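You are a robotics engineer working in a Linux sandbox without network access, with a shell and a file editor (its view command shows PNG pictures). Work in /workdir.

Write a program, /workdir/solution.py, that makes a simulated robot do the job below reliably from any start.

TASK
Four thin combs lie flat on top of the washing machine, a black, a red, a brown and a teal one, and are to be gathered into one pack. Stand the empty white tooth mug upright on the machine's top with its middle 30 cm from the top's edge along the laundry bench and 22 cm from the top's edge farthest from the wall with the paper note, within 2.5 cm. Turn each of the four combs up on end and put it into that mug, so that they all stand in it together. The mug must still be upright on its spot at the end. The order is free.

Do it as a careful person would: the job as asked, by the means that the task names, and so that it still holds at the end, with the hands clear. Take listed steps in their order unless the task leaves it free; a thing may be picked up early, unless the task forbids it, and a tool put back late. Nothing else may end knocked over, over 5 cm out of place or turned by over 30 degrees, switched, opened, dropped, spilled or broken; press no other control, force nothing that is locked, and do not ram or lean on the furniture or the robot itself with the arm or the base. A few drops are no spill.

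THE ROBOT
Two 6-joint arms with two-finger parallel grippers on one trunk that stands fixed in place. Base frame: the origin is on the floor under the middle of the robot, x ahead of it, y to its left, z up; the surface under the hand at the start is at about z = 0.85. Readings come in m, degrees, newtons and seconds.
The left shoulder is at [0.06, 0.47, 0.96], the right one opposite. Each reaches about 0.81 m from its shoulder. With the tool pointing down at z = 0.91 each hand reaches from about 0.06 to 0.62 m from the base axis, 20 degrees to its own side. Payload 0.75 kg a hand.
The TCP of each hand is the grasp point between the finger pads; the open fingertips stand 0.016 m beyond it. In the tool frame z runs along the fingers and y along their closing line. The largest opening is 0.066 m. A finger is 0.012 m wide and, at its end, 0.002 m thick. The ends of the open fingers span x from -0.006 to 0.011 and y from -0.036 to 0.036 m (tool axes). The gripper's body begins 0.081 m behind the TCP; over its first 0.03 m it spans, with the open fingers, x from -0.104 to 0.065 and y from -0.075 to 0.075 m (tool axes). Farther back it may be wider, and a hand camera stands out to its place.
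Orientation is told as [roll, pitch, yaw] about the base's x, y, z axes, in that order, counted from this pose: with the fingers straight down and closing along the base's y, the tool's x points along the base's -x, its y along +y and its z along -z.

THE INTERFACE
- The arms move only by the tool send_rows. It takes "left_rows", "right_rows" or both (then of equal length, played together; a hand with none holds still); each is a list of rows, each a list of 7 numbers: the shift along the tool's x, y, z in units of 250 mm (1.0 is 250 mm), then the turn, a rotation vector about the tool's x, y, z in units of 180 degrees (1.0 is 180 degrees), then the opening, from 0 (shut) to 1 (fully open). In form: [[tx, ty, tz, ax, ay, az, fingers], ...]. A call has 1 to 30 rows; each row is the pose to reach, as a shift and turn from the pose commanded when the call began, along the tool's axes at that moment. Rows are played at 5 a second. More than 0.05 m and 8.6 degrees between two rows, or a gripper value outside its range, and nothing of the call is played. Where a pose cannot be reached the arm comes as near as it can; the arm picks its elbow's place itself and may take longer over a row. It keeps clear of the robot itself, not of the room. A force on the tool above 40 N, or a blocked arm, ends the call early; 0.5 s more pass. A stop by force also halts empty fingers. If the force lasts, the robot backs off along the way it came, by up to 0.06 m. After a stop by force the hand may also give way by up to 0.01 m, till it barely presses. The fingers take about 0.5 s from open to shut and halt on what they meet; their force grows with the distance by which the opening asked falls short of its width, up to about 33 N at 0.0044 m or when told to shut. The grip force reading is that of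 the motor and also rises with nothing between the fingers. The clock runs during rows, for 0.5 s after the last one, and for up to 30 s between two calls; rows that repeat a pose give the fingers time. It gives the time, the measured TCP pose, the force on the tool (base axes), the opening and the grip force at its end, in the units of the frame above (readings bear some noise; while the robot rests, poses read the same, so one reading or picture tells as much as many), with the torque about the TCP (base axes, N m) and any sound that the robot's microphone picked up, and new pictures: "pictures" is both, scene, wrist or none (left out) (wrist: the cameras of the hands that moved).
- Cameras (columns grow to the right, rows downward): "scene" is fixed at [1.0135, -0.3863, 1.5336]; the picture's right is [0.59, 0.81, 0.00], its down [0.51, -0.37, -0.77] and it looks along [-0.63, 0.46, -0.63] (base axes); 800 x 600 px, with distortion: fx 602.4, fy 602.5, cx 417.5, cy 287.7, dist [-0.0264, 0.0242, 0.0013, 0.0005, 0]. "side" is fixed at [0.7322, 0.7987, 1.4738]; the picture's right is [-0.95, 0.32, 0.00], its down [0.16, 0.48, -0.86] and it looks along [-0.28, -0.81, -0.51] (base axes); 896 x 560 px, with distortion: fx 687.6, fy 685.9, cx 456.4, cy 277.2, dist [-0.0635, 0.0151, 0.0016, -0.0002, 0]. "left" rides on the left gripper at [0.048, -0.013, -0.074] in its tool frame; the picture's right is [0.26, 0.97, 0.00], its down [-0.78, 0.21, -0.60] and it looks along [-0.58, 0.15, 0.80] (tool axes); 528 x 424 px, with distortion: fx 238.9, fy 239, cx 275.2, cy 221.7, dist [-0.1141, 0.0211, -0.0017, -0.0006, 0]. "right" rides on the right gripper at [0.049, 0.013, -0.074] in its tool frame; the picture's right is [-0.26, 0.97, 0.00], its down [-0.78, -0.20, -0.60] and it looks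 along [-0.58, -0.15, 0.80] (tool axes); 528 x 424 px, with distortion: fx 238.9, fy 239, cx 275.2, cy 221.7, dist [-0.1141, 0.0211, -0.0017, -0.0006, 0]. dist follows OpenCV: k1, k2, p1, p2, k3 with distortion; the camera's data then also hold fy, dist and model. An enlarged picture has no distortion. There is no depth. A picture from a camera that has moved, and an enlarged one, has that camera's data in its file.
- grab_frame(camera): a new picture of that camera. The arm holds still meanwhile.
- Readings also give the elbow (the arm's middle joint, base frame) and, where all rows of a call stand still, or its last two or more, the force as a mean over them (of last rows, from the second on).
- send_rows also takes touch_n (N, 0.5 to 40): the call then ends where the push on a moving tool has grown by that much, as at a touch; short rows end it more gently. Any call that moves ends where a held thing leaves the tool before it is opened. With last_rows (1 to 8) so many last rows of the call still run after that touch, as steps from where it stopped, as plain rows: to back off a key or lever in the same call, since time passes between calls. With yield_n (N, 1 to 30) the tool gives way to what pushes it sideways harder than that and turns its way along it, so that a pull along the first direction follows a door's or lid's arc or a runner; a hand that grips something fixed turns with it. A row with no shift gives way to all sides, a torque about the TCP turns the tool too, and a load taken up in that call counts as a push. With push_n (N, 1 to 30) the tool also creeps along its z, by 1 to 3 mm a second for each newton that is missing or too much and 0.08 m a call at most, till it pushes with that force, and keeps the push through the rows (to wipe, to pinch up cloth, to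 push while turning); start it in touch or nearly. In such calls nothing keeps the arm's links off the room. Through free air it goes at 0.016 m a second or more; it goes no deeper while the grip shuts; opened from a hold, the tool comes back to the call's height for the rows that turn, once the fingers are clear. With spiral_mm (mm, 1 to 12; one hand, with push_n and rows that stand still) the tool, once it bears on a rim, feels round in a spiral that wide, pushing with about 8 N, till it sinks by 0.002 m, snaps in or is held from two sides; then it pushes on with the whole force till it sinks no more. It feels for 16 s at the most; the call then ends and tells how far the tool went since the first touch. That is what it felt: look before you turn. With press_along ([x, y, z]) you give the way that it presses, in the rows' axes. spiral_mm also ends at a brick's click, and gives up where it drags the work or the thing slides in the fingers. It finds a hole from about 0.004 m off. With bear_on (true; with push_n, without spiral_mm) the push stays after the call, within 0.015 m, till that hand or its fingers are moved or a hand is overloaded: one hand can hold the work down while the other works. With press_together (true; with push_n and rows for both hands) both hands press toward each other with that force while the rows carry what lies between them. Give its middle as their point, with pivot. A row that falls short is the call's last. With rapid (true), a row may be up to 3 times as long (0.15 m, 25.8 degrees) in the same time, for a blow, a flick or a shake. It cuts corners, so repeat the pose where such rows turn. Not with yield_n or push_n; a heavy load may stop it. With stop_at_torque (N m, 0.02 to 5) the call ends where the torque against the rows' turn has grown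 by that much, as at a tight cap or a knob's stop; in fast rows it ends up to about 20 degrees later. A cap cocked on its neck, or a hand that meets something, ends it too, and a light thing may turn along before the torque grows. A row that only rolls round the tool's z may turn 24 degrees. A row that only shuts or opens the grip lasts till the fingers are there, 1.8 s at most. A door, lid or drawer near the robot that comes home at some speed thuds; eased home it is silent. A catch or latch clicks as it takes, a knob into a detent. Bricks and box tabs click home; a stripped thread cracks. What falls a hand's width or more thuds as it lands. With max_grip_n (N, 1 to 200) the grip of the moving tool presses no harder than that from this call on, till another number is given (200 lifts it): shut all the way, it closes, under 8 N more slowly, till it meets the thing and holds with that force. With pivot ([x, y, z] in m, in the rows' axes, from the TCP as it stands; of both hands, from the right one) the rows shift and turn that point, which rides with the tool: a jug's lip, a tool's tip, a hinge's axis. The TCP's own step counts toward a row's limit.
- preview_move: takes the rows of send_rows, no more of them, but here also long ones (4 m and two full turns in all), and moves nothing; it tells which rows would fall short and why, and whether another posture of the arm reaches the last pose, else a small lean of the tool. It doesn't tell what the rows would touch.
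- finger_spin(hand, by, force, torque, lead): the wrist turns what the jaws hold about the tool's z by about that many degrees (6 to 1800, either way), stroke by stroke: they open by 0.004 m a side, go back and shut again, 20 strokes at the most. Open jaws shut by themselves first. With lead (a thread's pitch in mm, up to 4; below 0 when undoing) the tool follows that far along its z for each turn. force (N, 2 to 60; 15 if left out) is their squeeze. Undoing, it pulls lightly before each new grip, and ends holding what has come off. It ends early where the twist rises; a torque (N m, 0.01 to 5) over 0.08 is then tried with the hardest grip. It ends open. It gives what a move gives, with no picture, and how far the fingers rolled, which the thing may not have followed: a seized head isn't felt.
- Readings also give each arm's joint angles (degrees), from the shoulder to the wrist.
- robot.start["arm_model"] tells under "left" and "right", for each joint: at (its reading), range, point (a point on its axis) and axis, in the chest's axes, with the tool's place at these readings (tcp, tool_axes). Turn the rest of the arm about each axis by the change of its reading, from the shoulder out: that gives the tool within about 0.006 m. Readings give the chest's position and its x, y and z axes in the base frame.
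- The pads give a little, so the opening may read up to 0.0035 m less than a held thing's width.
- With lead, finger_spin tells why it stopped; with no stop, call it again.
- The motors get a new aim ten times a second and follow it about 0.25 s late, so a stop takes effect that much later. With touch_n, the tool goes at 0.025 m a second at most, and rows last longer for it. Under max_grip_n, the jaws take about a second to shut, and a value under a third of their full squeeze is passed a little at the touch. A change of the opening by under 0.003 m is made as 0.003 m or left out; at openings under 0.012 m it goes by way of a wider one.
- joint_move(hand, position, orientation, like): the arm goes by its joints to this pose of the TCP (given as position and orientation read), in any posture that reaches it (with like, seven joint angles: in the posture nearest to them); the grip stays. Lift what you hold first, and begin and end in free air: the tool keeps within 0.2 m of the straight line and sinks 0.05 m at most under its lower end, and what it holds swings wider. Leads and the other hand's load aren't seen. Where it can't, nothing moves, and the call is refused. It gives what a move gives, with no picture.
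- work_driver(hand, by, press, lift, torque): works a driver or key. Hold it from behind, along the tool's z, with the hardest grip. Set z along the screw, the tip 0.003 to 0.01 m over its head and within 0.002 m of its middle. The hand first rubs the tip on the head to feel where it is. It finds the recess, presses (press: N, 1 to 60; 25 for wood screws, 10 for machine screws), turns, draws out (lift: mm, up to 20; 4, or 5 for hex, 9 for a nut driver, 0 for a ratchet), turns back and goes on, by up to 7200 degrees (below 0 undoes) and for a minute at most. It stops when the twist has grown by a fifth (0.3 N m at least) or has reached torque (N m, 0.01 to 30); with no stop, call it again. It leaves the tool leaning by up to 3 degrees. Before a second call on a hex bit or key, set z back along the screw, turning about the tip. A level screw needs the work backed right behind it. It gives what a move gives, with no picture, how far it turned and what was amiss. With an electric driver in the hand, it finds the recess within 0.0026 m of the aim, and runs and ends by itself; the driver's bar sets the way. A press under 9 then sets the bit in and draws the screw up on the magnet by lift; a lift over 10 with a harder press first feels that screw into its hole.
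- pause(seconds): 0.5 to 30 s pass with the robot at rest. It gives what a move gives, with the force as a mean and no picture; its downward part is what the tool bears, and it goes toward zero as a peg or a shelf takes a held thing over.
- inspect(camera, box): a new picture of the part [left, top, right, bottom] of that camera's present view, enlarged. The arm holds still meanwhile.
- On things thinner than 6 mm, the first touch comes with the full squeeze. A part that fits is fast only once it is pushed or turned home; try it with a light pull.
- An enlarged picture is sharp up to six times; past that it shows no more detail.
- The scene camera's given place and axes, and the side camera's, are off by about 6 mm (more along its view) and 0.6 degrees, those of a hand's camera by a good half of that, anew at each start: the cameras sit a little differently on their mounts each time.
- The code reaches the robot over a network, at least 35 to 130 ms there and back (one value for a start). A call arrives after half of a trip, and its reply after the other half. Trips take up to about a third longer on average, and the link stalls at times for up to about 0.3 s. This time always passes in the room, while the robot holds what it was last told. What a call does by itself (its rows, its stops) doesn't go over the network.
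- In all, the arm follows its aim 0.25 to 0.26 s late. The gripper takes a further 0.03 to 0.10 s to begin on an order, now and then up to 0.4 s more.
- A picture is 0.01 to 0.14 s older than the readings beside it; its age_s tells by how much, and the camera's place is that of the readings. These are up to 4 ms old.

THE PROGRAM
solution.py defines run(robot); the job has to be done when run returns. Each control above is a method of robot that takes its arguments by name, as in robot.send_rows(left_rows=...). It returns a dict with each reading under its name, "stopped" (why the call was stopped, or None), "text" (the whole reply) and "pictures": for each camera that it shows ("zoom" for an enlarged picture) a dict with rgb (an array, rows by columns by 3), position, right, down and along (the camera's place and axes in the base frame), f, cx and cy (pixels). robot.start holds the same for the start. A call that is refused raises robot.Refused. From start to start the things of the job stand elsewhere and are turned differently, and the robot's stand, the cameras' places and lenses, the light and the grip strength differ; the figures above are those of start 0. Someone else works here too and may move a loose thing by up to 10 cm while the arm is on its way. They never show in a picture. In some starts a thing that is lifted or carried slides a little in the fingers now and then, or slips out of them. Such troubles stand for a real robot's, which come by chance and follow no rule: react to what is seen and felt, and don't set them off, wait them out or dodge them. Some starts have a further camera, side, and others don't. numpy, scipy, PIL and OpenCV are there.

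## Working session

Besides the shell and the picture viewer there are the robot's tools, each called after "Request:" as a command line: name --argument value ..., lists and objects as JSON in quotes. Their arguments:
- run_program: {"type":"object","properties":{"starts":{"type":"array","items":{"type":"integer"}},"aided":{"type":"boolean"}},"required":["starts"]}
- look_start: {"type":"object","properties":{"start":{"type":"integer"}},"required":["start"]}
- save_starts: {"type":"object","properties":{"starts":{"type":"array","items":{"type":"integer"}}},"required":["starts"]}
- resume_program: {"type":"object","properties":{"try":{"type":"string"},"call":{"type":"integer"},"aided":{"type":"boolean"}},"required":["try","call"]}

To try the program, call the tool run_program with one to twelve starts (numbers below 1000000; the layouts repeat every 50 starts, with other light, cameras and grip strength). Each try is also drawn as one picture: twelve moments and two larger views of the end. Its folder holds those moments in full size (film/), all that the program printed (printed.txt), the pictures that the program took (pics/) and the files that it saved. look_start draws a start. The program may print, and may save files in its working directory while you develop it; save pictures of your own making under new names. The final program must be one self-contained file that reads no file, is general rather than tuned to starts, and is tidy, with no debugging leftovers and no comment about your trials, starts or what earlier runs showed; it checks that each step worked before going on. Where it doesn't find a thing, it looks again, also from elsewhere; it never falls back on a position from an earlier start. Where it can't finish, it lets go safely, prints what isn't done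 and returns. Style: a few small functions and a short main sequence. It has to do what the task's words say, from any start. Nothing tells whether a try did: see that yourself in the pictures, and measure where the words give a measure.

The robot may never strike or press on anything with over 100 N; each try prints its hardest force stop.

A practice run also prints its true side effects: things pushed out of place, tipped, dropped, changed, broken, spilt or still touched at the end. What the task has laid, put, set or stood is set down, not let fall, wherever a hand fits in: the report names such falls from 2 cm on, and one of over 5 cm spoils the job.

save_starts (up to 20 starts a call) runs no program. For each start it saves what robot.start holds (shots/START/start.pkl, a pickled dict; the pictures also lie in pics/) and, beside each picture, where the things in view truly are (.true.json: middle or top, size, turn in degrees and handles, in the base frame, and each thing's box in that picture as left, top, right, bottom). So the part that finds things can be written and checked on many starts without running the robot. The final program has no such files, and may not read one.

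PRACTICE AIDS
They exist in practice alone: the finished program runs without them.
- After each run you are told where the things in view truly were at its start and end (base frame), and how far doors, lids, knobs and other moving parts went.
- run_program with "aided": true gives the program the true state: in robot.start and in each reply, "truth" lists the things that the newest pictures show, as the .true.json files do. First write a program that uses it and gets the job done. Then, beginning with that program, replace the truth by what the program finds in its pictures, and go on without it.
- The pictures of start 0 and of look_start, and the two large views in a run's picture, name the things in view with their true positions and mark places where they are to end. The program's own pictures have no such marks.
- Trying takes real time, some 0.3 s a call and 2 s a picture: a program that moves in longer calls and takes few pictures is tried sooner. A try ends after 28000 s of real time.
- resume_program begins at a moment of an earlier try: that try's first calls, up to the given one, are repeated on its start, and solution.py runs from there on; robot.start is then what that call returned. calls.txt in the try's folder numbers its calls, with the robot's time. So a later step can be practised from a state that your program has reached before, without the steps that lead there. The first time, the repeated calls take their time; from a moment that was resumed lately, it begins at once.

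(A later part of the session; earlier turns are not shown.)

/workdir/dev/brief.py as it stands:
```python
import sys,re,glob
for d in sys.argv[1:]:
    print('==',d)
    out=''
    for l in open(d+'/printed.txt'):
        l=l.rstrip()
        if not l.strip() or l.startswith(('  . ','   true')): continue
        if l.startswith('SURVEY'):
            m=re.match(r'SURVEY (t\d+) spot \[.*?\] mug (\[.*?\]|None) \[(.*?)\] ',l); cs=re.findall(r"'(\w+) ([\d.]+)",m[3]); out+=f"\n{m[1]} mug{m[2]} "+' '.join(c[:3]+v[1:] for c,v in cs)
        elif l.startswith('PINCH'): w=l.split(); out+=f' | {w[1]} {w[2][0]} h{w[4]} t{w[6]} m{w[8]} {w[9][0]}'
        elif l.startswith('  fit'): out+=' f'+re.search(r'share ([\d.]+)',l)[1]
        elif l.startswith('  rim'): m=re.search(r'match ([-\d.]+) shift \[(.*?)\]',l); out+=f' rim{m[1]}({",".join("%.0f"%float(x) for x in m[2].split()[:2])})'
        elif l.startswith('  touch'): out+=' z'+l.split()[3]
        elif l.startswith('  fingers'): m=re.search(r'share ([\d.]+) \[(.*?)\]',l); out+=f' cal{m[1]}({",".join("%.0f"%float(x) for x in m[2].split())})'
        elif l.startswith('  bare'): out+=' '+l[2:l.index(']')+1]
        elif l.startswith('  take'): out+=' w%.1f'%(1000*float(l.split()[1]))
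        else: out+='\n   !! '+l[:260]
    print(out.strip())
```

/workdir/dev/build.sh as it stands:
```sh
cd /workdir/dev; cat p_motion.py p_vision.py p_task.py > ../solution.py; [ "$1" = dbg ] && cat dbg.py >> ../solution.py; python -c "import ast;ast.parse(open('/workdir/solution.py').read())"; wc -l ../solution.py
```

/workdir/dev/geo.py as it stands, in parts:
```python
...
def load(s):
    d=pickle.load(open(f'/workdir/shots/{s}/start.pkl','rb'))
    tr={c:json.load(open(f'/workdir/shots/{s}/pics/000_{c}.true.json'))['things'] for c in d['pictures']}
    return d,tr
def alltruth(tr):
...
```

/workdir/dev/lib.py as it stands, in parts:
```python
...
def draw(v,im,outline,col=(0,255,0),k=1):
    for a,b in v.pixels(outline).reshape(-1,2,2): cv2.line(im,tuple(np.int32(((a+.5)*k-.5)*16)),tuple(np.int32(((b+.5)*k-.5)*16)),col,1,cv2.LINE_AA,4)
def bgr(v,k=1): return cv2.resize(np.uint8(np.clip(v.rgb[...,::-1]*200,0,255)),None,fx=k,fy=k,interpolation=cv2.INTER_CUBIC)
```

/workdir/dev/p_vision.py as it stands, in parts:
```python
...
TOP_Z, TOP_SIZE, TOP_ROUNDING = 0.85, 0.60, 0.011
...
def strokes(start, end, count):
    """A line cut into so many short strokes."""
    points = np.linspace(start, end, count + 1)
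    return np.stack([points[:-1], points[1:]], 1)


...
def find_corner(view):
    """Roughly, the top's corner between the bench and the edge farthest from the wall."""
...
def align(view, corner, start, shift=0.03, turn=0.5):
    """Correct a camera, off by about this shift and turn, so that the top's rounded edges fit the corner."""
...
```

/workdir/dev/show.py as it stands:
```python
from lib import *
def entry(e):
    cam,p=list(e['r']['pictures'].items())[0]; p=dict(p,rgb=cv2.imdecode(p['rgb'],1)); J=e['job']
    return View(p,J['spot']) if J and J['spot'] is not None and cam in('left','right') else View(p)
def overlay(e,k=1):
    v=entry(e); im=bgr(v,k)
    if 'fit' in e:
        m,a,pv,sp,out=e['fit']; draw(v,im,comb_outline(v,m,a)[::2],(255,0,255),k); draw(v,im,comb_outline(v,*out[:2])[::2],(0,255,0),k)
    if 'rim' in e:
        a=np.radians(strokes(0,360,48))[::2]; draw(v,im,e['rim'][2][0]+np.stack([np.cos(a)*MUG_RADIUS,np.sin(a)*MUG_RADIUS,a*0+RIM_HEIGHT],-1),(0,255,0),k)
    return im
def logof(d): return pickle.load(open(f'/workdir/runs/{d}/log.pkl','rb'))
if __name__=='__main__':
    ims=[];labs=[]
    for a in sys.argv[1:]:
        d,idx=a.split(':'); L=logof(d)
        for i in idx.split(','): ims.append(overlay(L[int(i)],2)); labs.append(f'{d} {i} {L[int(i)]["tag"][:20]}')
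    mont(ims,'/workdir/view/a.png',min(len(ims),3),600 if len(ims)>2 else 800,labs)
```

Request:
run_program --starts '[5316,5210,6002,6057,6112,6169,6223,6278,6331,6386,6440,6494]'

```text
start 5316: the program ran to its end; ended at 438 s after 282 calls; force stops 0; side effects: none; picture: runs/032_start5316/film.png
truly, at the start (base frame, m): tooth mug middle [0.473, 0.0, 0.899], turned -90.0 degrees; washing machine top top [0.7, 0.11, 0.85], turned -90.0 degrees; comb middle [0.457, -0.157, 0.852], turned 174.0 degrees; comb middle [0.525, -0.083, 0.852], turned -4.0 degrees; comb middle [0.471, 0.133, 0.852], turned -14.0 degrees; comb middle [0.633, 0.215, 0.852], turned -83.0 degrees; wristwatch middle [0.566, -0.237, 0.855], turned 170.0 degrees
truly, at the end (base frame, m): tooth mug middle [0.582, 0.004, 0.899], turned -82.0 degrees; washing machine top top [0.7, 0.11, 0.85], turned -90.0 degrees; comb middle [0.601, 0.015, 0.934], turned 29.0 degrees; comb middle [0.597, 0.012, 0.934], turned -151.0 degrees; comb middle [0.593, 0.01, 0.934], turned 29.0 degrees; comb middle [0.591, 0.004, 0.934], turned 20.0 degrees
truly, parts that move: washing machine soap drawer slides from 0 (shut) to 200 (open) mm: 0 at the start, 0 to 0 on the way, 0 at the end

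start 5210: the program ran to its end; ended at 421 s after 263 calls; force stops 0; side effects: none; picture: runs/032_start5210/film.png
truly, at the start (base frame, m): tooth mug middle [0.406, 0.053, 0.899], turned 94.0 degrees; washing machine top top [0.6, 0.16, 0.85], turned -90.0 degrees; comb middle [0.445, -0.134, 0.852], turned 180.0 degrees; comb middle [0.43, -0.062, 0.852], turned 6.0 degrees; comb middle [0.518, 0.149, 0.852], turned 6.0 degrees; comb middle [0.39, 0.319, 0.852], turned 171.0 degrees; wristwatch middle [0.506, -0.187, 0.855], turned 170.0 degrees; washing machine soap drawer middle [0.377, -0.108, 0.742], slid to 0.0 (shut 0.0, open 0.2)
truly, at the end (base frame, m): tooth mug middle [0.484, 0.051, 0.899], turned 100.0 degrees; washing machine top top [0.6, 0.16, 0.85], turned -90.0 degrees; comb middle [0.494, 0.046, 0.934], turned 152.0 degrees; comb middle [0.499, 0.044, 0.934], turned -28.0 degrees; comb middle [0.495, 0.056, 0.935], turned 177.0 degrees; comb middle [0.503, 0.041, 0.934], turned -28.0 degrees; wristwatch middle [0.506, -0.187, 0.855], turned 170.0 degrees; cleaning cloth middle [0.337, 0.558, 0.851], its own corners [[0.221, 0.667, 0.851], [0.227, 0.449, 0.851], [0.447, 0.454, 0.851], [0.441, 0.672, 0.851]], 100% lying open
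truly, parts that move: washing machine soap drawer slides from 0 (shut) to 200 (open) mm: 0 at the start, 0 to 0 on the way, 0 at the end; washing machine program dial turns from 0 (shut) to 315 (open) degrees: -0 at the start, -0 to -0 on the way, -0 at the end; washing machine power button slides from 0 (shut) to 2 (open) mm: -0 at the start, -0 to -0 on the way, -0 at the end; washing machine start button slides from 0 (shut) to 2 (open) mm: -0 at the start, -0 to -0 on the way, -0 at the end

start 6002: the program ran to its end; ended at 358 s after 228 calls; force stops 0; side effects: none; picture: runs/032_start6002/film.png
truly, at the start (base frame, m): tooth mug middle [0.398, 0.005, 0.899], turned -35.0 degrees; washing machine top top [0.65, 0.11, 0.85], turned -90.0 degrees; comb middle [0.451, -0.164, 0.852], turned 177.0 degrees; comb middle [0.449, -0.097, 0.852], turned 169.0 degrees; comb middle [0.472, 0.148, 0.852], turned 175.0 degrees; comb middle [0.494, 0.228, 0.852], turned -166.0 degrees; wristwatch middle [0.452, -0.237, 0.855], turned 170.0 degrees; cleaning cloth middle [0.387, 0.508, 0.851], its own corners [[0.271, 0.617, 0.851], [0.277, 0.399, 0.851], [0.497, 0.404, 0.851], [0.491, 0.622, 0.851]], 100% lying open
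truly, at the end (base frame, m): tooth mug middle [0.542, -0.001, 0.899], turned -35.0 degrees; washing machine top top [0.65, 0.11, 0.85], turned -90.0 degrees; comb middle [0.557, 0.006, 0.934], turned 30.0 degrees; comb middle [0.561, 0.008, 0.934], turned 30.0 degrees; comb middle [0.553, 0.004, 0.934], turned -150.0 degrees; comb middle [0.547, 0.006, 0.937], turned -139.0 degrees; wristwatch middle [0.452, -0.237, 0.855], turned 170.0 degrees; cleaning cloth middle [0.387, 0.508, 0.851], its own corners [[0.271, 0.617, 0.851], [0.277, 0.399, 0.851], [0.497, 0.404, 0.851], [0.491, 0.622, 0.851]], 100% lying open
truly, parts that move: washing machine soap drawer slides from 0 (shut) to 200 (open) mm: 0 at the start, 0 to 0 on the way, 0 at the end

start 6057: the program ran to its end; ended at 346 s after 226 calls; force stops 0; side effects: none; picture: runs/032_start6057/film.png
truly, at the start (base frame, m): tooth mug middle [0.45, -0.039, 0.899], turned 108.0 degrees; washing machine top top [0.65, 0.06, 0.85], turned -90.0 degrees; comb middle [0.55, -0.224, 0.852], turned 3.0 degrees; comb middle [0.521, -0.15, 0.852], turned 0.0 degrees; comb middle [0.543, 0.087, 0.852], turned 157.0 degrees; comb middle [0.505, 0.196, 0.852], turned 161.0 degrees; wristwatch middle [0.554, -0.287, 0.855], turned 170.0 degrees
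truly, at the end (base frame, m): tooth mug middle [0.534, -0.049, 0.899], turned 102.0 degrees; washing machine top top [0.65, 0.06, 0.85], turned -90.0 degrees; comb middle [0.554, -0.04, 0.934], turned -152.0 degrees; comb middle [0.549, -0.041, 0.934], turned -152.0 degrees; comb middle [0.545, -0.044, 0.934], turned -152.0 degrees; comb middle [0.546, -0.055, 0.935], turned -175.0 degrees; cleaning cloth middle [0.387, 0.458, 0.851], its own corners [[0.271, 0.567, 0.851], [0.277, 0.349, 0.851], [0.497, 0.354, 0.851], [0.491, 0.572, 0.851]], 100% lying open

start 6112: the program ran to its end; ended at 1575 s after 774 calls; force stops 0; side effects: none; picture: runs/032_start6112/film.png
truly, at the start (base frame, m): tooth mug middle [0.347, -0.016, 0.899], turned -136.0 degrees; washing machine top top [0.65, 0.11, 0.85], turned -90.0 degrees; comb middle [0.45, -0.199, 0.852], turned 0.0 degrees; comb middle [0.45, -0.129, 0.852], turned 0.0 degrees; comb middle [0.428, 0.152, 0.852], turned -176.0 degrees; comb middle [0.448, 0.273, 0.852], turned 170.0 degrees; wristwatch middle [0.483, -0.266, 0.855], turned 170.0 degrees; washing machine soap drawer middle [0.427, -0.158, 0.742], slid to 0.0 (shut 0.0, open 0.2)
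truly, at the end (base frame, m): tooth mug middle [0.529, 0.002, 0.899], turned -56.0 degrees; washing machine top top [0.65, 0.11, 0.85], turned -90.0 degrees; comb middle [0.534, 0.023, 0.934], turned -100.0 degrees; comb middle [0.539, 0.015, 0.934], turned -109.0 degrees; comb middle [0.52, 0.012, 0.938], turned -116.0 degrees; comb middle [0.448, 0.273, 0.852], turned 170.0 degrees; wristwatch middle [0.483, -0.266, 0.855], turned 170.0 degrees; cleaning cloth middle [0.387, 0.508, 0.851], its own corners [[0.271, 0.617, 0.851], [0.277, 0.399, 0.851], [0.497, 0.404, 0.851], [0.491, 0.622, 0.851]], 100% lying open
truly, parts that move: washing machine soap drawer slides from 0 (shut) to 200 (open) mm: 0 at the start, 0 to 0 on the way, 0 at the end; washing machine program dial turns from 0 (shut) to 315 (open) degrees: -0 at the start, -0 to -0 on the way, -0 at the end

start 6169: the program ran to its end; ended at 383 s after 236 calls; force stops 0; side effects: none; picture: runs/032_start6169/film.png
truly, at the start (base frame, m): tooth mug middle [0.373, 0.006, 0.899], turned -95.0 degrees; washing machine top top [0.65, 0.11, 0.85], turned -90.0 degrees; comb middle [0.479, -0.17, 0.852], turned 0.0 degrees; comb middle [0.479, -0.1, 0.852], turned 0.0 degrees; comb middle [0.479, 0.15, 0.852], turned 0.0 degrees; comb middle [0.613, 0.176, 0.852], turned -77.0 degrees; wristwatch middle [0.512, -0.237, 0.855], turned 170.0 degrees; washing machine soap drawer middle [0.427, -0.158, 0.742], slid to 0.0 (shut 0.0, open 0.2)
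truly, at the end (base frame, m): tooth mug middle [0.531, -0.01, 0.899], turned -98.0 degrees; washing machine top top [0.65, 0.11, 0.85], turned -90.0 degrees; comb middle [0.546, -0.019, 0.934], turned -29.0 degrees; comb middle [0.541, -0.018, 0.934], turned -29.0 degrees; comb middle [0.55, -0.021, 0.934], turned 151.0 degrees; comb middle [0.538, -0.014, 0.934], turned 151.0 degrees; wristwatch middle [0.512, -0.237, 0.855], turned 170.0 degrees; cleaning cloth middle [0.387, 0.508, 0.851], its own corners [[0.271, 0.617, 0.851], [0.277, 0.399, 0.851], [0.497, 0.404, 0.851], [0.491, 0.622, 0.851]], 100% lying open
truly, parts that move: washing machine soap drawer slides from 0 (shut) to 200 (open) mm: 0 at the start, 0 to 0 on the way, 0 at the end; washing machine program dial turns from 0 (shut) to 315 (open) degrees: -0 at the start, -0 to -0 on the way, -0 at the end; washing machine power button slides from 0 (shut) to 2 (open) mm: -0 at the start, -0 to -0 on the way, -0 at the end

start 6223: the program ran to its end; ended at 384 s after 243 calls; force stops 0; side effects: none; picture: runs/032_start6223/film.png
truly, at the start (base frame, m): tooth mug middle [0.469, 0.016, 0.899], turned -11.0 degrees; washing machine top top [0.7, 0.11, 0.85], turned -90.0 degrees; comb middle [0.508, -0.173, 0.852], turned -7.0 degrees; comb middle [0.461, -0.092, 0.852], turned 15.0 degrees; comb middle [0.506, 0.148, 0.852], turned 19.0 degrees; comb middle [0.54, 0.231, 0.852], turned 0.0 degrees; wristwatch middle [0.488, -0.237, 0.855], turned 170.0 degrees
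truly, at the end (base frame, m): tooth mug middle [0.581, 0.003, 0.899], turned -12.0 degrees; washing machine top top [0.7, 0.11, 0.85], turned -90.0 degrees; comb middle [0.601, 0.011, 0.934], turned -157.0 degrees; comb middle [0.597, 0.01, 0.934], turned -157.0 degrees; comb middle [0.588, 0.007, 0.934], turned 25.0 degrees; comb middle [0.592, 0.008, 0.934], turned 23.0 degrees; wristwatch middle [0.488, -0.237, 0.855], turned 170.0 degrees

start 6278: the program ran to its end; ended at 382 s after 234 calls; force stops 0; side effects: none; picture: runs/032_start6278/film.png
truly, at the start (base frame, m): tooth mug middle [0.419, 0.0, 0.899], turned -90.0 degrees; washing machine top top [0.65, 0.11, 0.85], turned -90.0 degrees; comb middle [0.506, -0.18, 0.852], turned 5.0 degrees; comb middle [0.493, -0.092, 0.852], turned 11.0 degrees; comb middle [0.448, 0.135, 0.852], turned -19.0 degrees; comb middle [0.515, 0.267, 0.852], turned 11.0 degrees; wristwatch middle [0.512, -0.237, 0.855], turned 170.0 degrees
truly, at the end (base frame, m): tooth mug middle [0.532, -0.006, 0.899], turned -96.0 degrees; washing machine top top [0.65, 0.11, 0.85], turned -90.0 degrees; comb middle [0.538, -0.011, 0.935], turned -31.0 degrees; comb middle [0.542, -0.012, 0.934], turned -28.0 degrees; comb middle [0.546, -0.015, 0.934], turned 152.0 degrees; comb middle [0.55, -0.017, 0.934], turned 152.0 degrees; cleaning cloth middle [0.387, 0.508, 0.851], its own corners [[0.271, 0.617, 0.851], [0.277, 0.399, 0.851], [0.497, 0.404, 0.851], [0.491, 0.622, 0.851]], 100% lying open; wristwatch middle [0.512, -0.237, 0.855], turned 170.0 degrees

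start 6331: the program ran to its end; ended at 368 s after 233 calls; force stops 0; side effects: none; picture: runs/032_start6331/film.png
truly, at the start (base frame, m): tooth mug middle [0.44, -0.015, 0.899], turned -90.0 degrees; washing machine top top [0.7, 0.06, 0.85], turned -90.0 degrees; comb middle [0.518, -0.18, 0.852], turned -169.0 degrees; comb middle [0.5, -0.115, 0.852], turned 0.0 degrees; comb middle [0.582, 0.069, 0.852], turned 141.0 degrees; comb middle [0.5, 0.215, 0.852], turned 0.0 degrees; wristwatch middle [0.533, -0.252, 0.855], turned 170.0 degrees
truly, at the end (base frame, m): tooth mug middle [0.593, -0.053, 0.899], turned -86.0 degrees; washing machine top top [0.7, 0.06, 0.85], turned -90.0 degrees; comb middle [0.607, -0.046, 0.934], turned 27.0 degrees; comb middle [0.611, -0.043, 0.934], turned -153.0 degrees; comb middle [0.598, -0.046, 0.936], turned -145.0 degrees; comb middle [0.603, -0.048, 0.934], turned 27.0 degrees; cleaning cloth middle [0.437, 0.458, 0.851], its own corners [[0.321, 0.567, 0.851], [0.327, 0.349, 0.851], [0.547, 0.354, 0.851], [0.541, 0.572, 0.851]], 100% lying open; wristwatch middle [0.533, -0.252, 0.855], turned 170.0 degrees

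start 6386: the program ran to its end; ended at 440 s after 281 calls; force stops 0; side effects: none; picture: runs/032_start6386/film.png
truly, at the start (base frame, m): tooth mug middle [0.39, 0.008, 0.899], turned -90.0 degrees; washing machine top top [0.65, 0.16, 0.85], turned -90.0 degrees; comb middle [0.45, -0.162, 0.852], turned 0.0 degrees; comb middle [0.522, -0.053, 0.852], turned -19.0 degrees; comb middle [0.45, 0.158, 0.852], turned 0.0 degrees; comb middle [0.431, 0.231, 0.852], turned -173.0 degrees; wristwatch middle [0.483, -0.229, 0.855], turned 170.0 degrees
truly, at the end (base frame, m): tooth mug middle [0.534, 0.04, 0.899], turned -96.0 degrees; washing machine top top [0.65, 0.16, 0.85], turned -90.0 degrees; comb middle [0.544, 0.032, 0.934], turned -27.0 degrees; comb middle [0.541, 0.037, 0.934], turned 153.0 degrees; comb middle [0.549, 0.031, 0.934], turned 153.0 degrees; comb middle [0.553, 0.029, 0.934], turned -27.0 degrees; wristwatch middle [0.483, -0.229, 0.855], turned 170.0 degrees

start 6440: the program ran to its end; ended at 396 s after 255 calls; force stops 0; side effects: none; picture: runs/032_start6440/film.png
truly, at the start (base frame, m): tooth mug middle [0.413, -0.056, 0.899], turned -157.0 degrees; washing machine top top [0.65, 0.06, 0.85], turned -90.0 degrees; comb middle [0.504, -0.23, 0.852], turned -179.0 degrees; comb middle [0.517, -0.161, 0.852], turned 178.0 degrees; comb middle [0.507, 0.088, 0.852], turned 169.0 degrees; comb middle [0.551, 0.172, 0.852], turned -9.0 degrees; wristwatch middle [0.535, -0.287, 0.855], turned 170.0 degrees
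truly, at the end (base frame, m): tooth mug middle [0.535, -0.044, 0.899], turned -160.0 degrees; washing machine top top [0.65, 0.06, 0.85], turned -90.0 degrees; comb middle [0.541, -0.038, 0.934], turned 30.0 degrees; comb middle [0.555, -0.034, 0.934], turned 24.0 degrees; comb middle [0.551, -0.039, 0.934], turned -156.0 degrees; comb middle [0.546, -0.039, 0.934], turned 24.0 degrees; cleaning cloth middle [0.387, 0.458, 0.851], its own corners [[0.271, 0.567, 0.851], [0.277, 0.349, 0.851], [0.497, 0.354, 0.851], [0.491, 0.572, 0.851]], 100% lying open; wristwatch middle [0.535, -0.287, 0.855], turned 170.0 degrees

start 6494: the program ran to its end; ended at 358 s after 216 calls; force stops 0; side effects: none; picture: runs/032_start6494/film.png
truly, at the start (base frame, m): tooth mug middle [0.402, 0.002, 0.899], turned -53.0 degrees; washing machine top top [0.6, 0.11, 0.85], turned -90.0 degrees; comb middle [0.444, -0.182, 0.852], turned 3.0 degrees; comb middle [0.427, -0.116, 0.852], turned -177.0 degrees; comb middle [0.371, 0.138, 0.852], turned 46.0 degrees; comb middle [0.408, 0.258, 0.852], turned 3.0 degrees; wristwatch middle [0.502, -0.237, 0.855], turned 170.0 degrees; washing machine soap drawer middle [0.377, -0.158, 0.742], slid to 0.0 (shut 0.0, open 0.2)
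truly, at the end (base frame, m): tooth mug middle [0.481, -0.003, 0.899], turned -52.0 degrees; washing machine top top [0.6, 0.11, 0.85], turned -90.0 degrees; comb middle [0.5, 0.008, 0.934], turned -151.0 degrees; comb middle [0.488, 0.0, 0.934], turned 29.0 degrees; comb middle [0.495, 0.006, 0.934], turned -151.0 degrees; comb middle [0.492, 0.003, 0.934], turned 29.0 degrees; cleaning cloth middle [0.337, 0.508, 0.851], its own corners [[0.221, 0.617, 0.851], [0.227, 0.399, 0.851], [0.447, 0.404, 0.851], [0.441, 0.622, 0.851]], 100% lying open; wristwatch middle [0.502, -0.237, 0.855], turned 170.0 degrees; washing machine soap drawer middle [0.377, -0.158, 0.742], slid to 0.0 (shut 0.0, open 0.2)
truly, parts that move: washing machine soap drawer slides from 0 (shut) to 200 (open) mm: 0 at the start, 0 to 0 on the way, 0 at the end; washing machine program dial turns from 0 (shut) to 315 (open) degrees: -0 at the start, -0 to -0 on the way, -0 at the end; washing machine power button slides from 0 (shut) to 2 (open) mm: -0 at the start, -0 to -0 on the way, -0 at the end; washing machine start button slides from 0 (shut) to 2 (open) mm: -0 at the start, -0 to -0 on the way, -0 at the end
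```

```bash
cd /workdir && sh dev/build.sh && cd dev && python brief.py ../runs/032_start6112 | cut -c1-260 | head -70; for d in ../runs/032_*; do echo "$(basename $d) $(grep -c 'Looking again' $d/printed.txt) $(grep -E 'Not done|The four' $d/printed.txt)"; done
```

```text
907 ../solution.py
== ../runs/032_start6112
!! CAMS ['scene', 'right', 'left']
t6 mug[-183.  -14.] bla.71 red.93 bro.97 tea.98 cal0.83(1,-2,0) rim0.68(-14,31) cal0.84(1,-2,0) rim0.53(2,-3) w4.6 z+8.8
t41 mug[11. -6.] bla.71 red.93 bro.97 tea.98 cal0.98(1,-1,1) rim0.67(-18,42) | brown r h0 t30 m29 d f1.00 f1.00 z+1.9 w32.9 f0.94 rim0.61(-2,2) rim0.73(4,-12)
   !! Looking again, as the brown comb is not seen in the mug. cal0.94(-0,0,-4)
t120 mug[ 9. 28.] bla.71 red.97 bro.98 rim0.53(-8,-1) rim0.49(-2,-8) w8.9 z+2.5 cal0.83(-0,0,-4)
t168 mug[ -5. -28.] bla.71 bro.98 red.97 rim0.65(-2,26) rim0.44(-6,-5) w8.7 z+3.0 cal0.96(0,0,-4)
t216 mug[ 5. 53.] bla.71 red.98 bro.98 rim0.37(-12,-2)
   !! Looking again, as the mug is not where it was seen.
t246 mug[ 6. 52.] red.98 bla.71 bro.97 rim0.68(-18,-2) rim0.46(7,-2) w12.4 z+2.0
t298 mug[ -9. -51.] bla.71 red.98 bro.98 rim0.46(-6,34) rim0.43(-8,-8) w12.4 z+2.5 rim0.68(-20,40)
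t368 mug[-14.   2.] bla.78 red.97 bro.98 | brown r h0 t30 m29 d f1.00 f0.98 z+1.4 w32.9 f0.94 rim0.63(-1,2) rim0.70(6,-10) rim0.65(-22,40)
t450 mug[-10.   1.] bla.71 red.96 | black l h351 t25 m20 r f0.90
   !! Looking again, as the black comb is not where it was seen.
t474 mug[-7. 37.] red.98 bla.71 rim0.44(-18,-2)
   !! Looking again, as the mug is not where it was seen. rim0.70(-20,42)
t521 mug[-11.   1.] bla.71 red.97 | red l h9 t25 m20 r f1.00 f0.20
   !! Looking again, as the red comb is not where it was seen.
t551 mug[-13.  38.] bla.71 red.96 rim0.76(-16,-1) rim0.58(2,-6) w4.6 z+4.3
t596 mug[  1. -27.] red.95 bla.71 rim0.68(-6,26) rim0.41(-6,-5) w9.2 z+4.4 rim0.69(-20,41)
t663 mug[-6.  7.] red.93 bla.71 | red l h3 t35 m17 r f1.00 f1.00 z+4.1 w32.9 z+4.4
t718 mug[ 3. 37.] bla.71 red.98 rim0.44(-22,2)
   !! Looking again, as the mug is not where it was seen.
t747 mug[-1. 44.] bla.71 red.98 rim0.76(-23,-2) rim0.62(8,-3) w6.1 z+1.4
t795 mug[-11. -43.] bla.71 red.97 rim0.66(-6,25) rim0.42(-6,-6) w7.9 z+2.8
t844 mug[-8. 42.] bla.71 red.98 rim0.47(-9,-10) rim0.44(-2,-8) w8.3 z+3.0
t892 mug[ -5. -32.] bla.71 red.97 rim0.62(-4,26) rim0.47(-6,-5) w8.1 z+2.5
t940 mug[-2. 52.] bla.71 red.97 rim0.42(-16,-17)
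   !! Looking again, as the mug is not where it was seen.
t969 mug[-4. 50.] bla.71 red.97 rim0.73(-15,-13) rim0.64(8,-3) w7.0 z+2.1
t1018 mug[ -4. -24.] bla.71 red.98 rim0.53(-10,-3) rim0.43(-2,-8) w8.4 z+3.4
t1066 mug[ -5. -28.] bla.71 red.98 rim0.65(-3,29) rim0.45(-6,-6) w6.7 z+1.5 rim0.66(-20,40)
t1134 mug[-2. -1.] bla.71 red.98 | red r h93 t30 m29 d f1.00 f0.99 z+0.4 w32.9 f0.89 rim0.65(-2,0) rim0.74(4,-6) rim0.67(-22,41)
t1221 mug[1. 2.] bla.71 | black l h351 t25 m10 r f0.90
   !! Looking again, as the black comb is not where it was seen. rim0.67(-21,41)
t1265 mug[1. 2.] bla.71 | black l h351 t25 m-0 r f0.90
   !! Looking again, as the black comb is not where it was seen. rim0.67(-21,41)
t1309 mug[1. 2.] bla.71 | black l h351 t25 m-10 r f0.91
   !! Looking again, as the black comb is not where it was seen. rim0.65(-22,40)
t1354 mug[1. 2.] bla.71 | black l h351 t25 m-20 r f0.90
   !! Looking again, as the black comb is not where it was seen. rim0.70(-21,41)
t1399 mug[1. 2.] bla.71 | black l h351 t25 m-30 r f0.90
   !! Looking again, as the black comb is not where it was seen. rim0.66(-22,40)
t1443 mug[1. 2.] bla.71 | black l h351 t25 m-40 r f0.90
   !! Looking again, as the black comb is not where it was seen. rim0.64(-20,40)
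t1487 mug[0. 3.] bla.71 | black l h351 t25 m-50 r f0.90
   !! Looking again, as the black comb is not where it was seen. rim0.66(-22,41)
t1532 mug[1. 2.] bla.71 | black l h351 t25 m-60 r f0.90
   !! Looking again, as the black comb is not where it was seen. rim0.68(-20,40)
t1575 mug[1. 2.] bla.71
   !! Not done: the black comb is not in the mug; the teal comb is not in the mug
032_start5210 0 The four combs stand in the mug on its spot.
032_start5316 1 The four combs stand in the mug on its spot.
032_start6002 0 The four combs stand in the mug on its spot.
032_start6057 0 The four combs stand in the mug on its spot.
032_start6112 15 Not done: the black comb is not in the mug; the teal comb is not in the mug
032_start6169 1 The four combs stand in the mug on its spot.
032_start6223 1 The four combs stand in the mug on its spot.
032_start6278 1 The four combs stand in the mug on its spot.
032_start6331 1 The four combs stand in the mug on its spot.
032_start6386 2 The four combs stand in the mug on its spot.
032_start6440 2 The four combs stand in the mug on its spot.
032_start6494 1 The four combs stand in the mug on its spot.
```

View /workdir/runs/032_start6112/film.png

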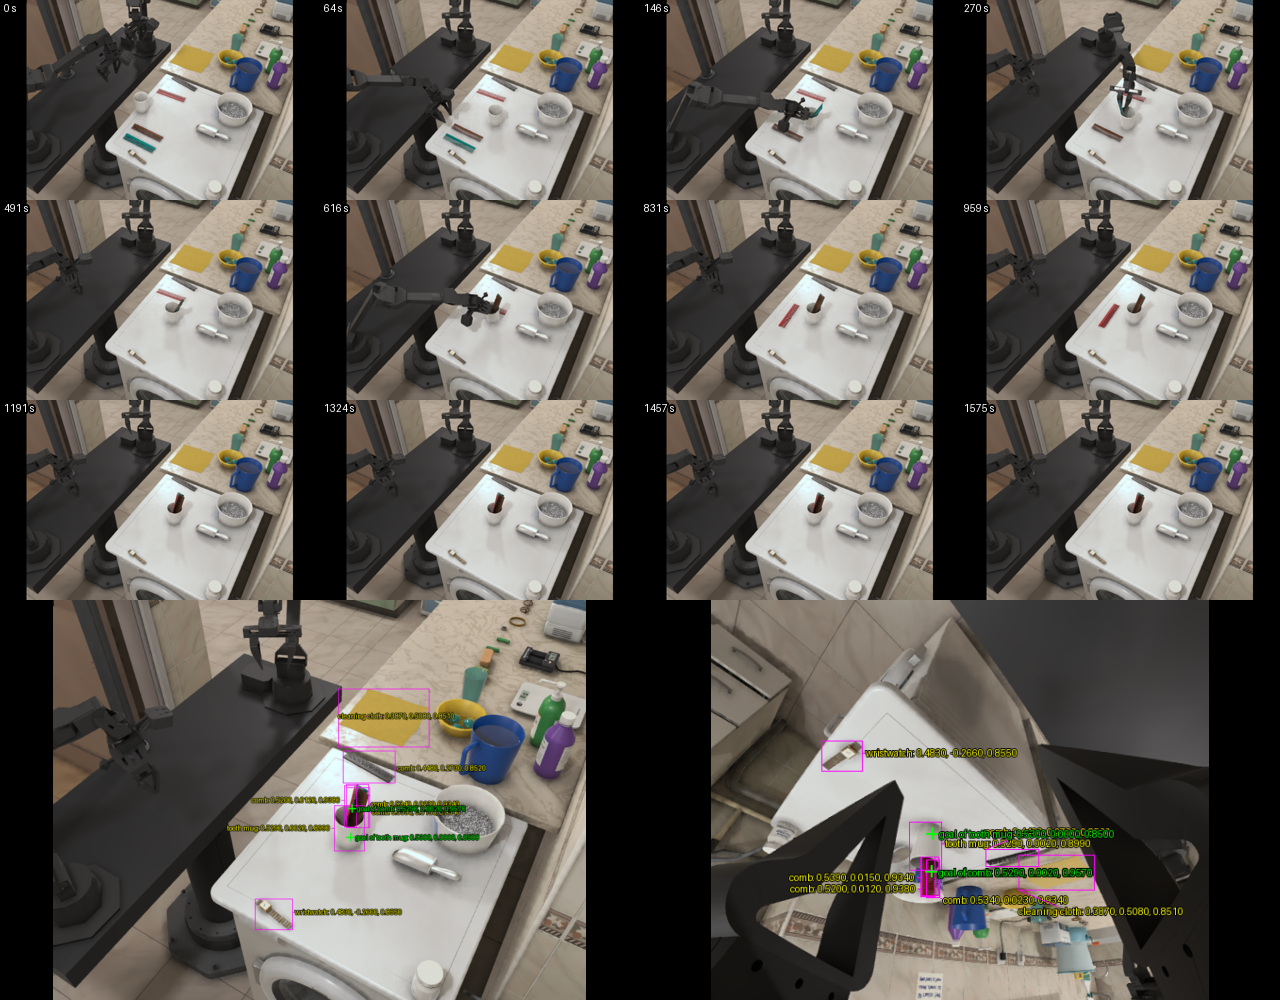

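```bash
cd /workdir/dev && grep SURVEY ../runs/032_start6112/printed.txt | cut -c1-200 | head -12; cat > t_6112.py <<'E'
from show import *
L=logof('032_start6112'); Ct=np.array([0.65-0.34,0.11+0.19,0.85])
ims=[];labs=[]
for i,e in enumerate(L[:30]):
    cam=list(e['r']['pictures'])[0]
    if cam=='scene':
        v=entry(e); c=find_corner(v); p0=v.place.copy(); sh=align(v,c,c); print(i,cam,c,'true',Ct,'share',sh,np.round(1000*(v.place-p0)))
        if len(ims)<1:
            im=bgr(v,2); ends=c+TOP_SIZE*np.array([[0,0,0],[1,0,0],[1,-1,0],[0,-1,0],[0,0,0]])
            draw(v,im,np.vstack([strokes(a,b,40)[::2] for a,b in zip(ends,ends[1:])]),(0,255,0),2); cv2.imwrite('/workdir/view/a.png',im)
E
python t_6112.py
```

```text
SURVEY t6 spot [ 0.538 -0.03 ] mug [-183.  -14.] ['black 0.71 0.458,0.238 171', 'red 0.93 0.438,0.119 3', 'brown 0.97 0.460,-0.158 0', 'teal 0.98 0.460,-0.228 0'] [] pic 0
SURVEY t41 spot [ 0.538 -0.03 ] mug [11. -6.] ['black 0.71 0.458,0.238 171', 'red 0.93 0.440,0.119 3', 'brown 0.97 0.460,-0.158 0', 'teal 0.98 0.460,-0.228 0'] [] pic 3
SURVEY t120 spot [ 0.538 -0.03 ] mug [ 9. 28.] ['black 0.71 0.458,0.238 171', 'red 0.97 0.435,0.145 3', 'brown 0.98 0.456,-0.126 0'] [] pic 13
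SURVEY t168 spot [ 0.538 -0.03 ] mug [ -5. -28.] ['black 0.71 0.458,0.238 171', 'brown 0.98 0.456,-0.156 0', 'red 0.97 0.436,0.151 3'] [] pic 18
SURVEY t216 spot [ 0.54 -0.03] mug [ 5. 53.] ['black 0.71 0.460,0.238 171', 'red 0.98 0.436,0.159 3', 'brown 0.98 0.460,-0.156 0'] [] pic 23
SURVEY t246 spot [ 0.54 -0.03] mug [ 6. 52.] ['red 0.98 0.436,0.159 3', 'black 0.71 0.460,0.238 171', 'brown 0.97 0.458,-0.154 0'] [] pic 27
SURVEY t298 spot [ 0.54 -0.03] mug [ -9. -51.] ['black 0.71 0.460,0.238 171', 'red 0.98 0.436,0.161 3', 'brown 0.98 0.458,-0.156 0'] [] pic 32
SURVEY t368 spot [ 0.538 -0.03 ] mug [-14.   2.] ['black 0.78 0.456,0.261 171', 'red 0.97 0.435,0.143 3', 'brown 0.98 0.456,-0.120 0'] [] pic 38
SURVEY t450 spot [ 0.54 -0.03] mug [-10.   1.] ['black 0.71 0.460,0.238 171', 'red 0.96 0.409,0.161 6'] ['brown'] pic 48
SURVEY t474 spot [ 0.54 -0.03] mug [-7. 37.] ['red 0.98 0.436,0.161 3', 'black 0.71 0.460,0.238 171'] ['brown'] pic 52
SURVEY t521 spot [ 0.54 -0.03] mug [-11.   1.] ['black 0.71 0.460,0.238 171', 'red 0.97 0.409,0.161 9'] ['brown'] pic 57
SURVEY t551 spot [ 0.54 -0.03] mug [-13.  38.] ['black 0.71 0.460,0.238 171', 'red 0.96 0.484,0.081 3'] ['brown'] pic 62
0 scene [0.318 0.27  0.85 ] true [0.31 0.3  0.85] share 0.6169803 [ 21. -18.   8.]
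3 scene [0.318 0.27  0.85 ] true [0.31 0.3  0.85] share 0.6842089 [ 18. -19.   8.]
11 scene [0.318 0.27  0.85 ] true [0.31 0.3  0.85] share 0.6899626 [ 18. -18.   9.]
16 scene [0.318 0.27  0.85 ] true [0.31 0.3  0.85] share 0.6901992 [ 18. -18.   9.]
21 scene [0.318 0.27  0.85 ] true [0.31 0.3  0.85] share 0.6909061 [ 18. -19.   8.]
25 scene [0.318 0.27  0.85 ] true [0.31 0.3  0.85] share 0.6952483 [ 18. -18.   9.]
```

View /workdir/view/a.png

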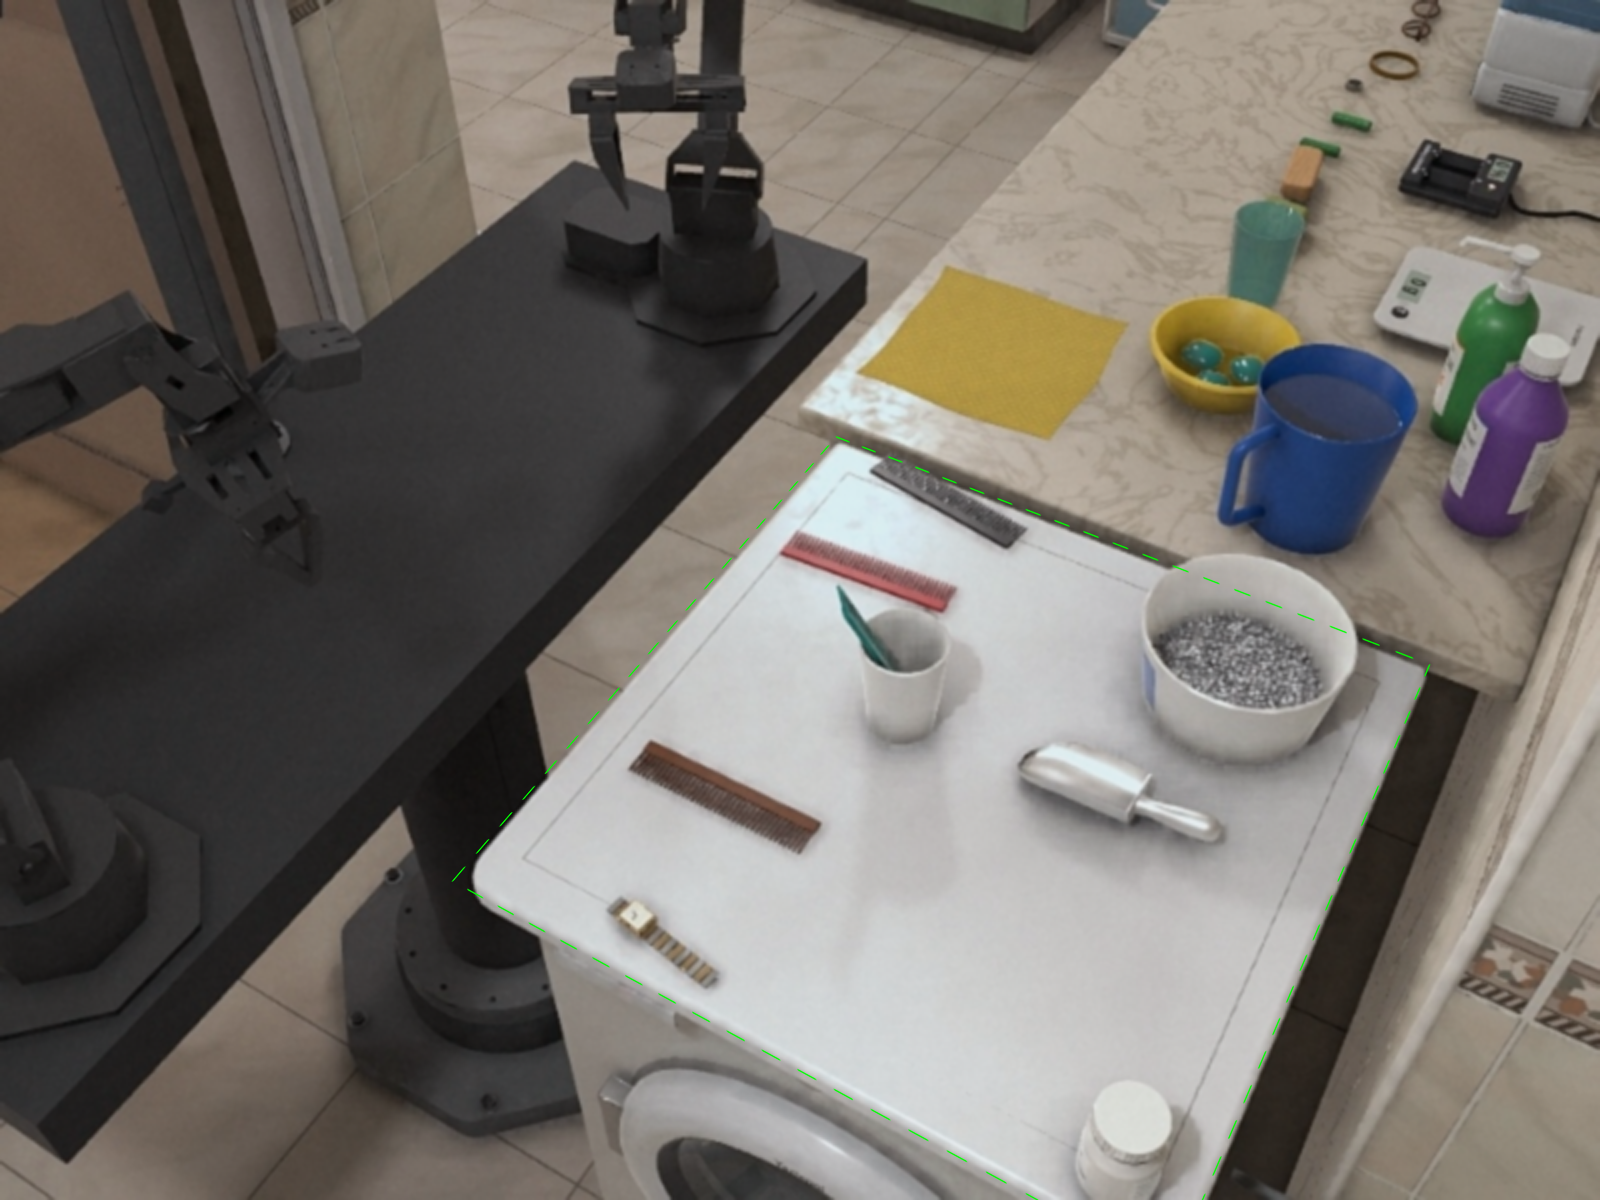

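```bash
cd /workdir/dev && cat > t_frame.py <<'E'
import re,glob,numpy as np,geo
np.set_printoptions(precision=1,suppress=True,linewidth=170)
rows=[];fits=[]
vec=lambda s:np.array(s.split(),float)[:2]
for d in sorted(glob.glob('/workdir/runs/0[23]*')):
    n=d.split('/')[-1]
    if int(n[:3]) not in (23,24,29,30,32): continue
    s=int(n.split('start')[1]); _,tr=geo.load(s%50); top,cs,mug=geo.alltruth(tr); spot=np.array(top['top'][:2])+[-0.12,-0.11]
    t=m=b=None; pend=[]; F=[]; new=False
    for l in open(d+'/printed.txt'):
        if x:=re.match(r'SURVEY \S+ spot \[(.*?)\]',l):
            if t is None: t=1000*(spot-vec(x[1]))
            pend=[]
        if x:=re.match(r'  rim (\S+) match (\S+) shift \[(.*)\] pic',l):
            if 'move_mug' in x[1]: pend.append(vec(x[3]))
            if 'look_into' in x[1] and b is None: b=vec(x[3])
        if l.startswith('  take') and len(pend)==2 and m is None: m=pend[0]+pend[1]; m1=pend[0]
        if l.startswith('PINCH'): new=l.split()[2]
        if (x:=re.match(r'  fit pinch\S* share (\S+) shift \[(.*?)\]',l)) and new:
            if float(x[1])>0.85: F.append((new,vec(x[2])))
            new=False
    if m is None or b is None: continue
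    rows.append((n,t,m,b,m1))
    if '6112' not in n: fits+=[(n,f,t,m,b) for a,f in F]
rms=lambda a:(np.round(np.sqrt((np.array(a)**2).sum(1).mean()),1),np.round(np.percentile(np.linalg.norm(a,axis=1),[50,90,99,100]),1))
for lab,sel in (('two cams',lambda n:not n.startswith('032')),('scene only',lambda n:n.startswith('032'))):
    R=[r for r in rows if sel(r[0])]; print(lab,len(R))
    print('  true offset',rms([r[1] for r in R])); print('  m - t',rms([r[2]-r[1] for r in R]),np.mean([r[2]-r[1] for r in R],0)); print('  b - t',rms([r[3]-r[1] for r in R]),np.mean([r[3]-r[1] for r in R],0))
    print('  m1',rms([r[4] for r in R]),'b',rms([r[3] for r in R]),'b-m',rms([r[3]-r[2] for r in R]))
    G=[f for f in fits if sel(f[0])]
    for name,fn in dict(raw=lambda f:f[1],true=lambda f:f[1]-f[2],m=lambda f:f[1]-f[3],m8=lambda f:f[1]-0.8*f[3],b=lambda f:f[1]-f[4],b6=lambda f:f[1]-0.6*f[4]).items(): print('  fit',name,len(G),rms([fn(f) for f in G]))
print([(r[0],r[1],r[2],r[3]) for r in rows if '6112' in r[0]])
E
python t_frame.py
```

```text
two cams 40
  true offset (np.float64(10.4), array([ 8.6, 16.3, 19.6, 19.8]))
  m - t (np.float64(8.3), array([ 6.3, 12.3, 20. , 23.2])) [-0.  -3.5]
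  b - t (np.float64(7.7), array([ 5.9, 12.4, 17.4, 18.2])) [-0.5 -1.5]
  m1 (np.float64(11.7), array([10.2, 17. , 21.2, 22. ])) b (np.float64(12.2), array([10.4, 19.5, 22.5, 22.6])) b-m (np.float64(6.0), array([ 5.6,  8.3, 10.1, 10.7]))
  fit raw 271 (np.float64(13.0), array([10.6, 20.6, 26.3, 29.9]))
  fit true 271 (np.float64(9.2), array([ 6.4, 14.4, 23. , 32. ]))
  fit m 271 (np.float64(10.3), array([ 7.3, 17.3, 26.7, 33. ]))
  fit m8 271 (np.float64(10.0), array([ 7.6, 16.1, 24.9, 30.5]))
  fit b 271 (np.float64(10.4), array([ 8.1, 16.1, 23.2, 30.2]))
  fit b6 271 (np.float64(9.9), array([ 8. , 15. , 22. , 26.6]))
scene only 12
  true offset (np.float64(21.3), array([17.9, 30.6, 39.5, 40.5]))
  m - t (np.float64(7.4), array([ 4.1, 12.7, 15.7, 16. ])) [-0.5 -3.8]
  b - t (np.float64(10.2), array([ 7.6, 15.7, 19.7, 20.2])) [-0.  -1.7]
  m1 (np.float64(23.8), array([21.2, 33.3, 42.4, 43.4])) b (np.float64(24.0), array([18.4, 34.3, 44.6, 45.9])) b-m (np.float64(8.6), array([ 6. , 14.9, 16.6, 16.8]))
  fit raw 72 (np.float64(23.0), array([20.1, 32.5, 45.1, 54.7]))
  fit true 72 (np.float64(16.0), array([ 6.2, 15. , 68.7, 95.1]))
  fit m 72 (np.float64(17.1), array([ 8.7, 17.1, 72.4, 98. ]))
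  fit m8 72 (np.float64(16.3), array([ 8.4, 18.2, 66.7, 89.3]))
  fit b 72 (np.float64(17.1), array([ 9. , 18.1, 67.9, 89.2]))
  fit b6 72 (np.float64(17.0), array([11.3, 22.2, 58.4, 75.4]))
[('032_start6112', array([-8., 30.]), array([-12.,  28.]), array([-18.5,  42. ]))]
```

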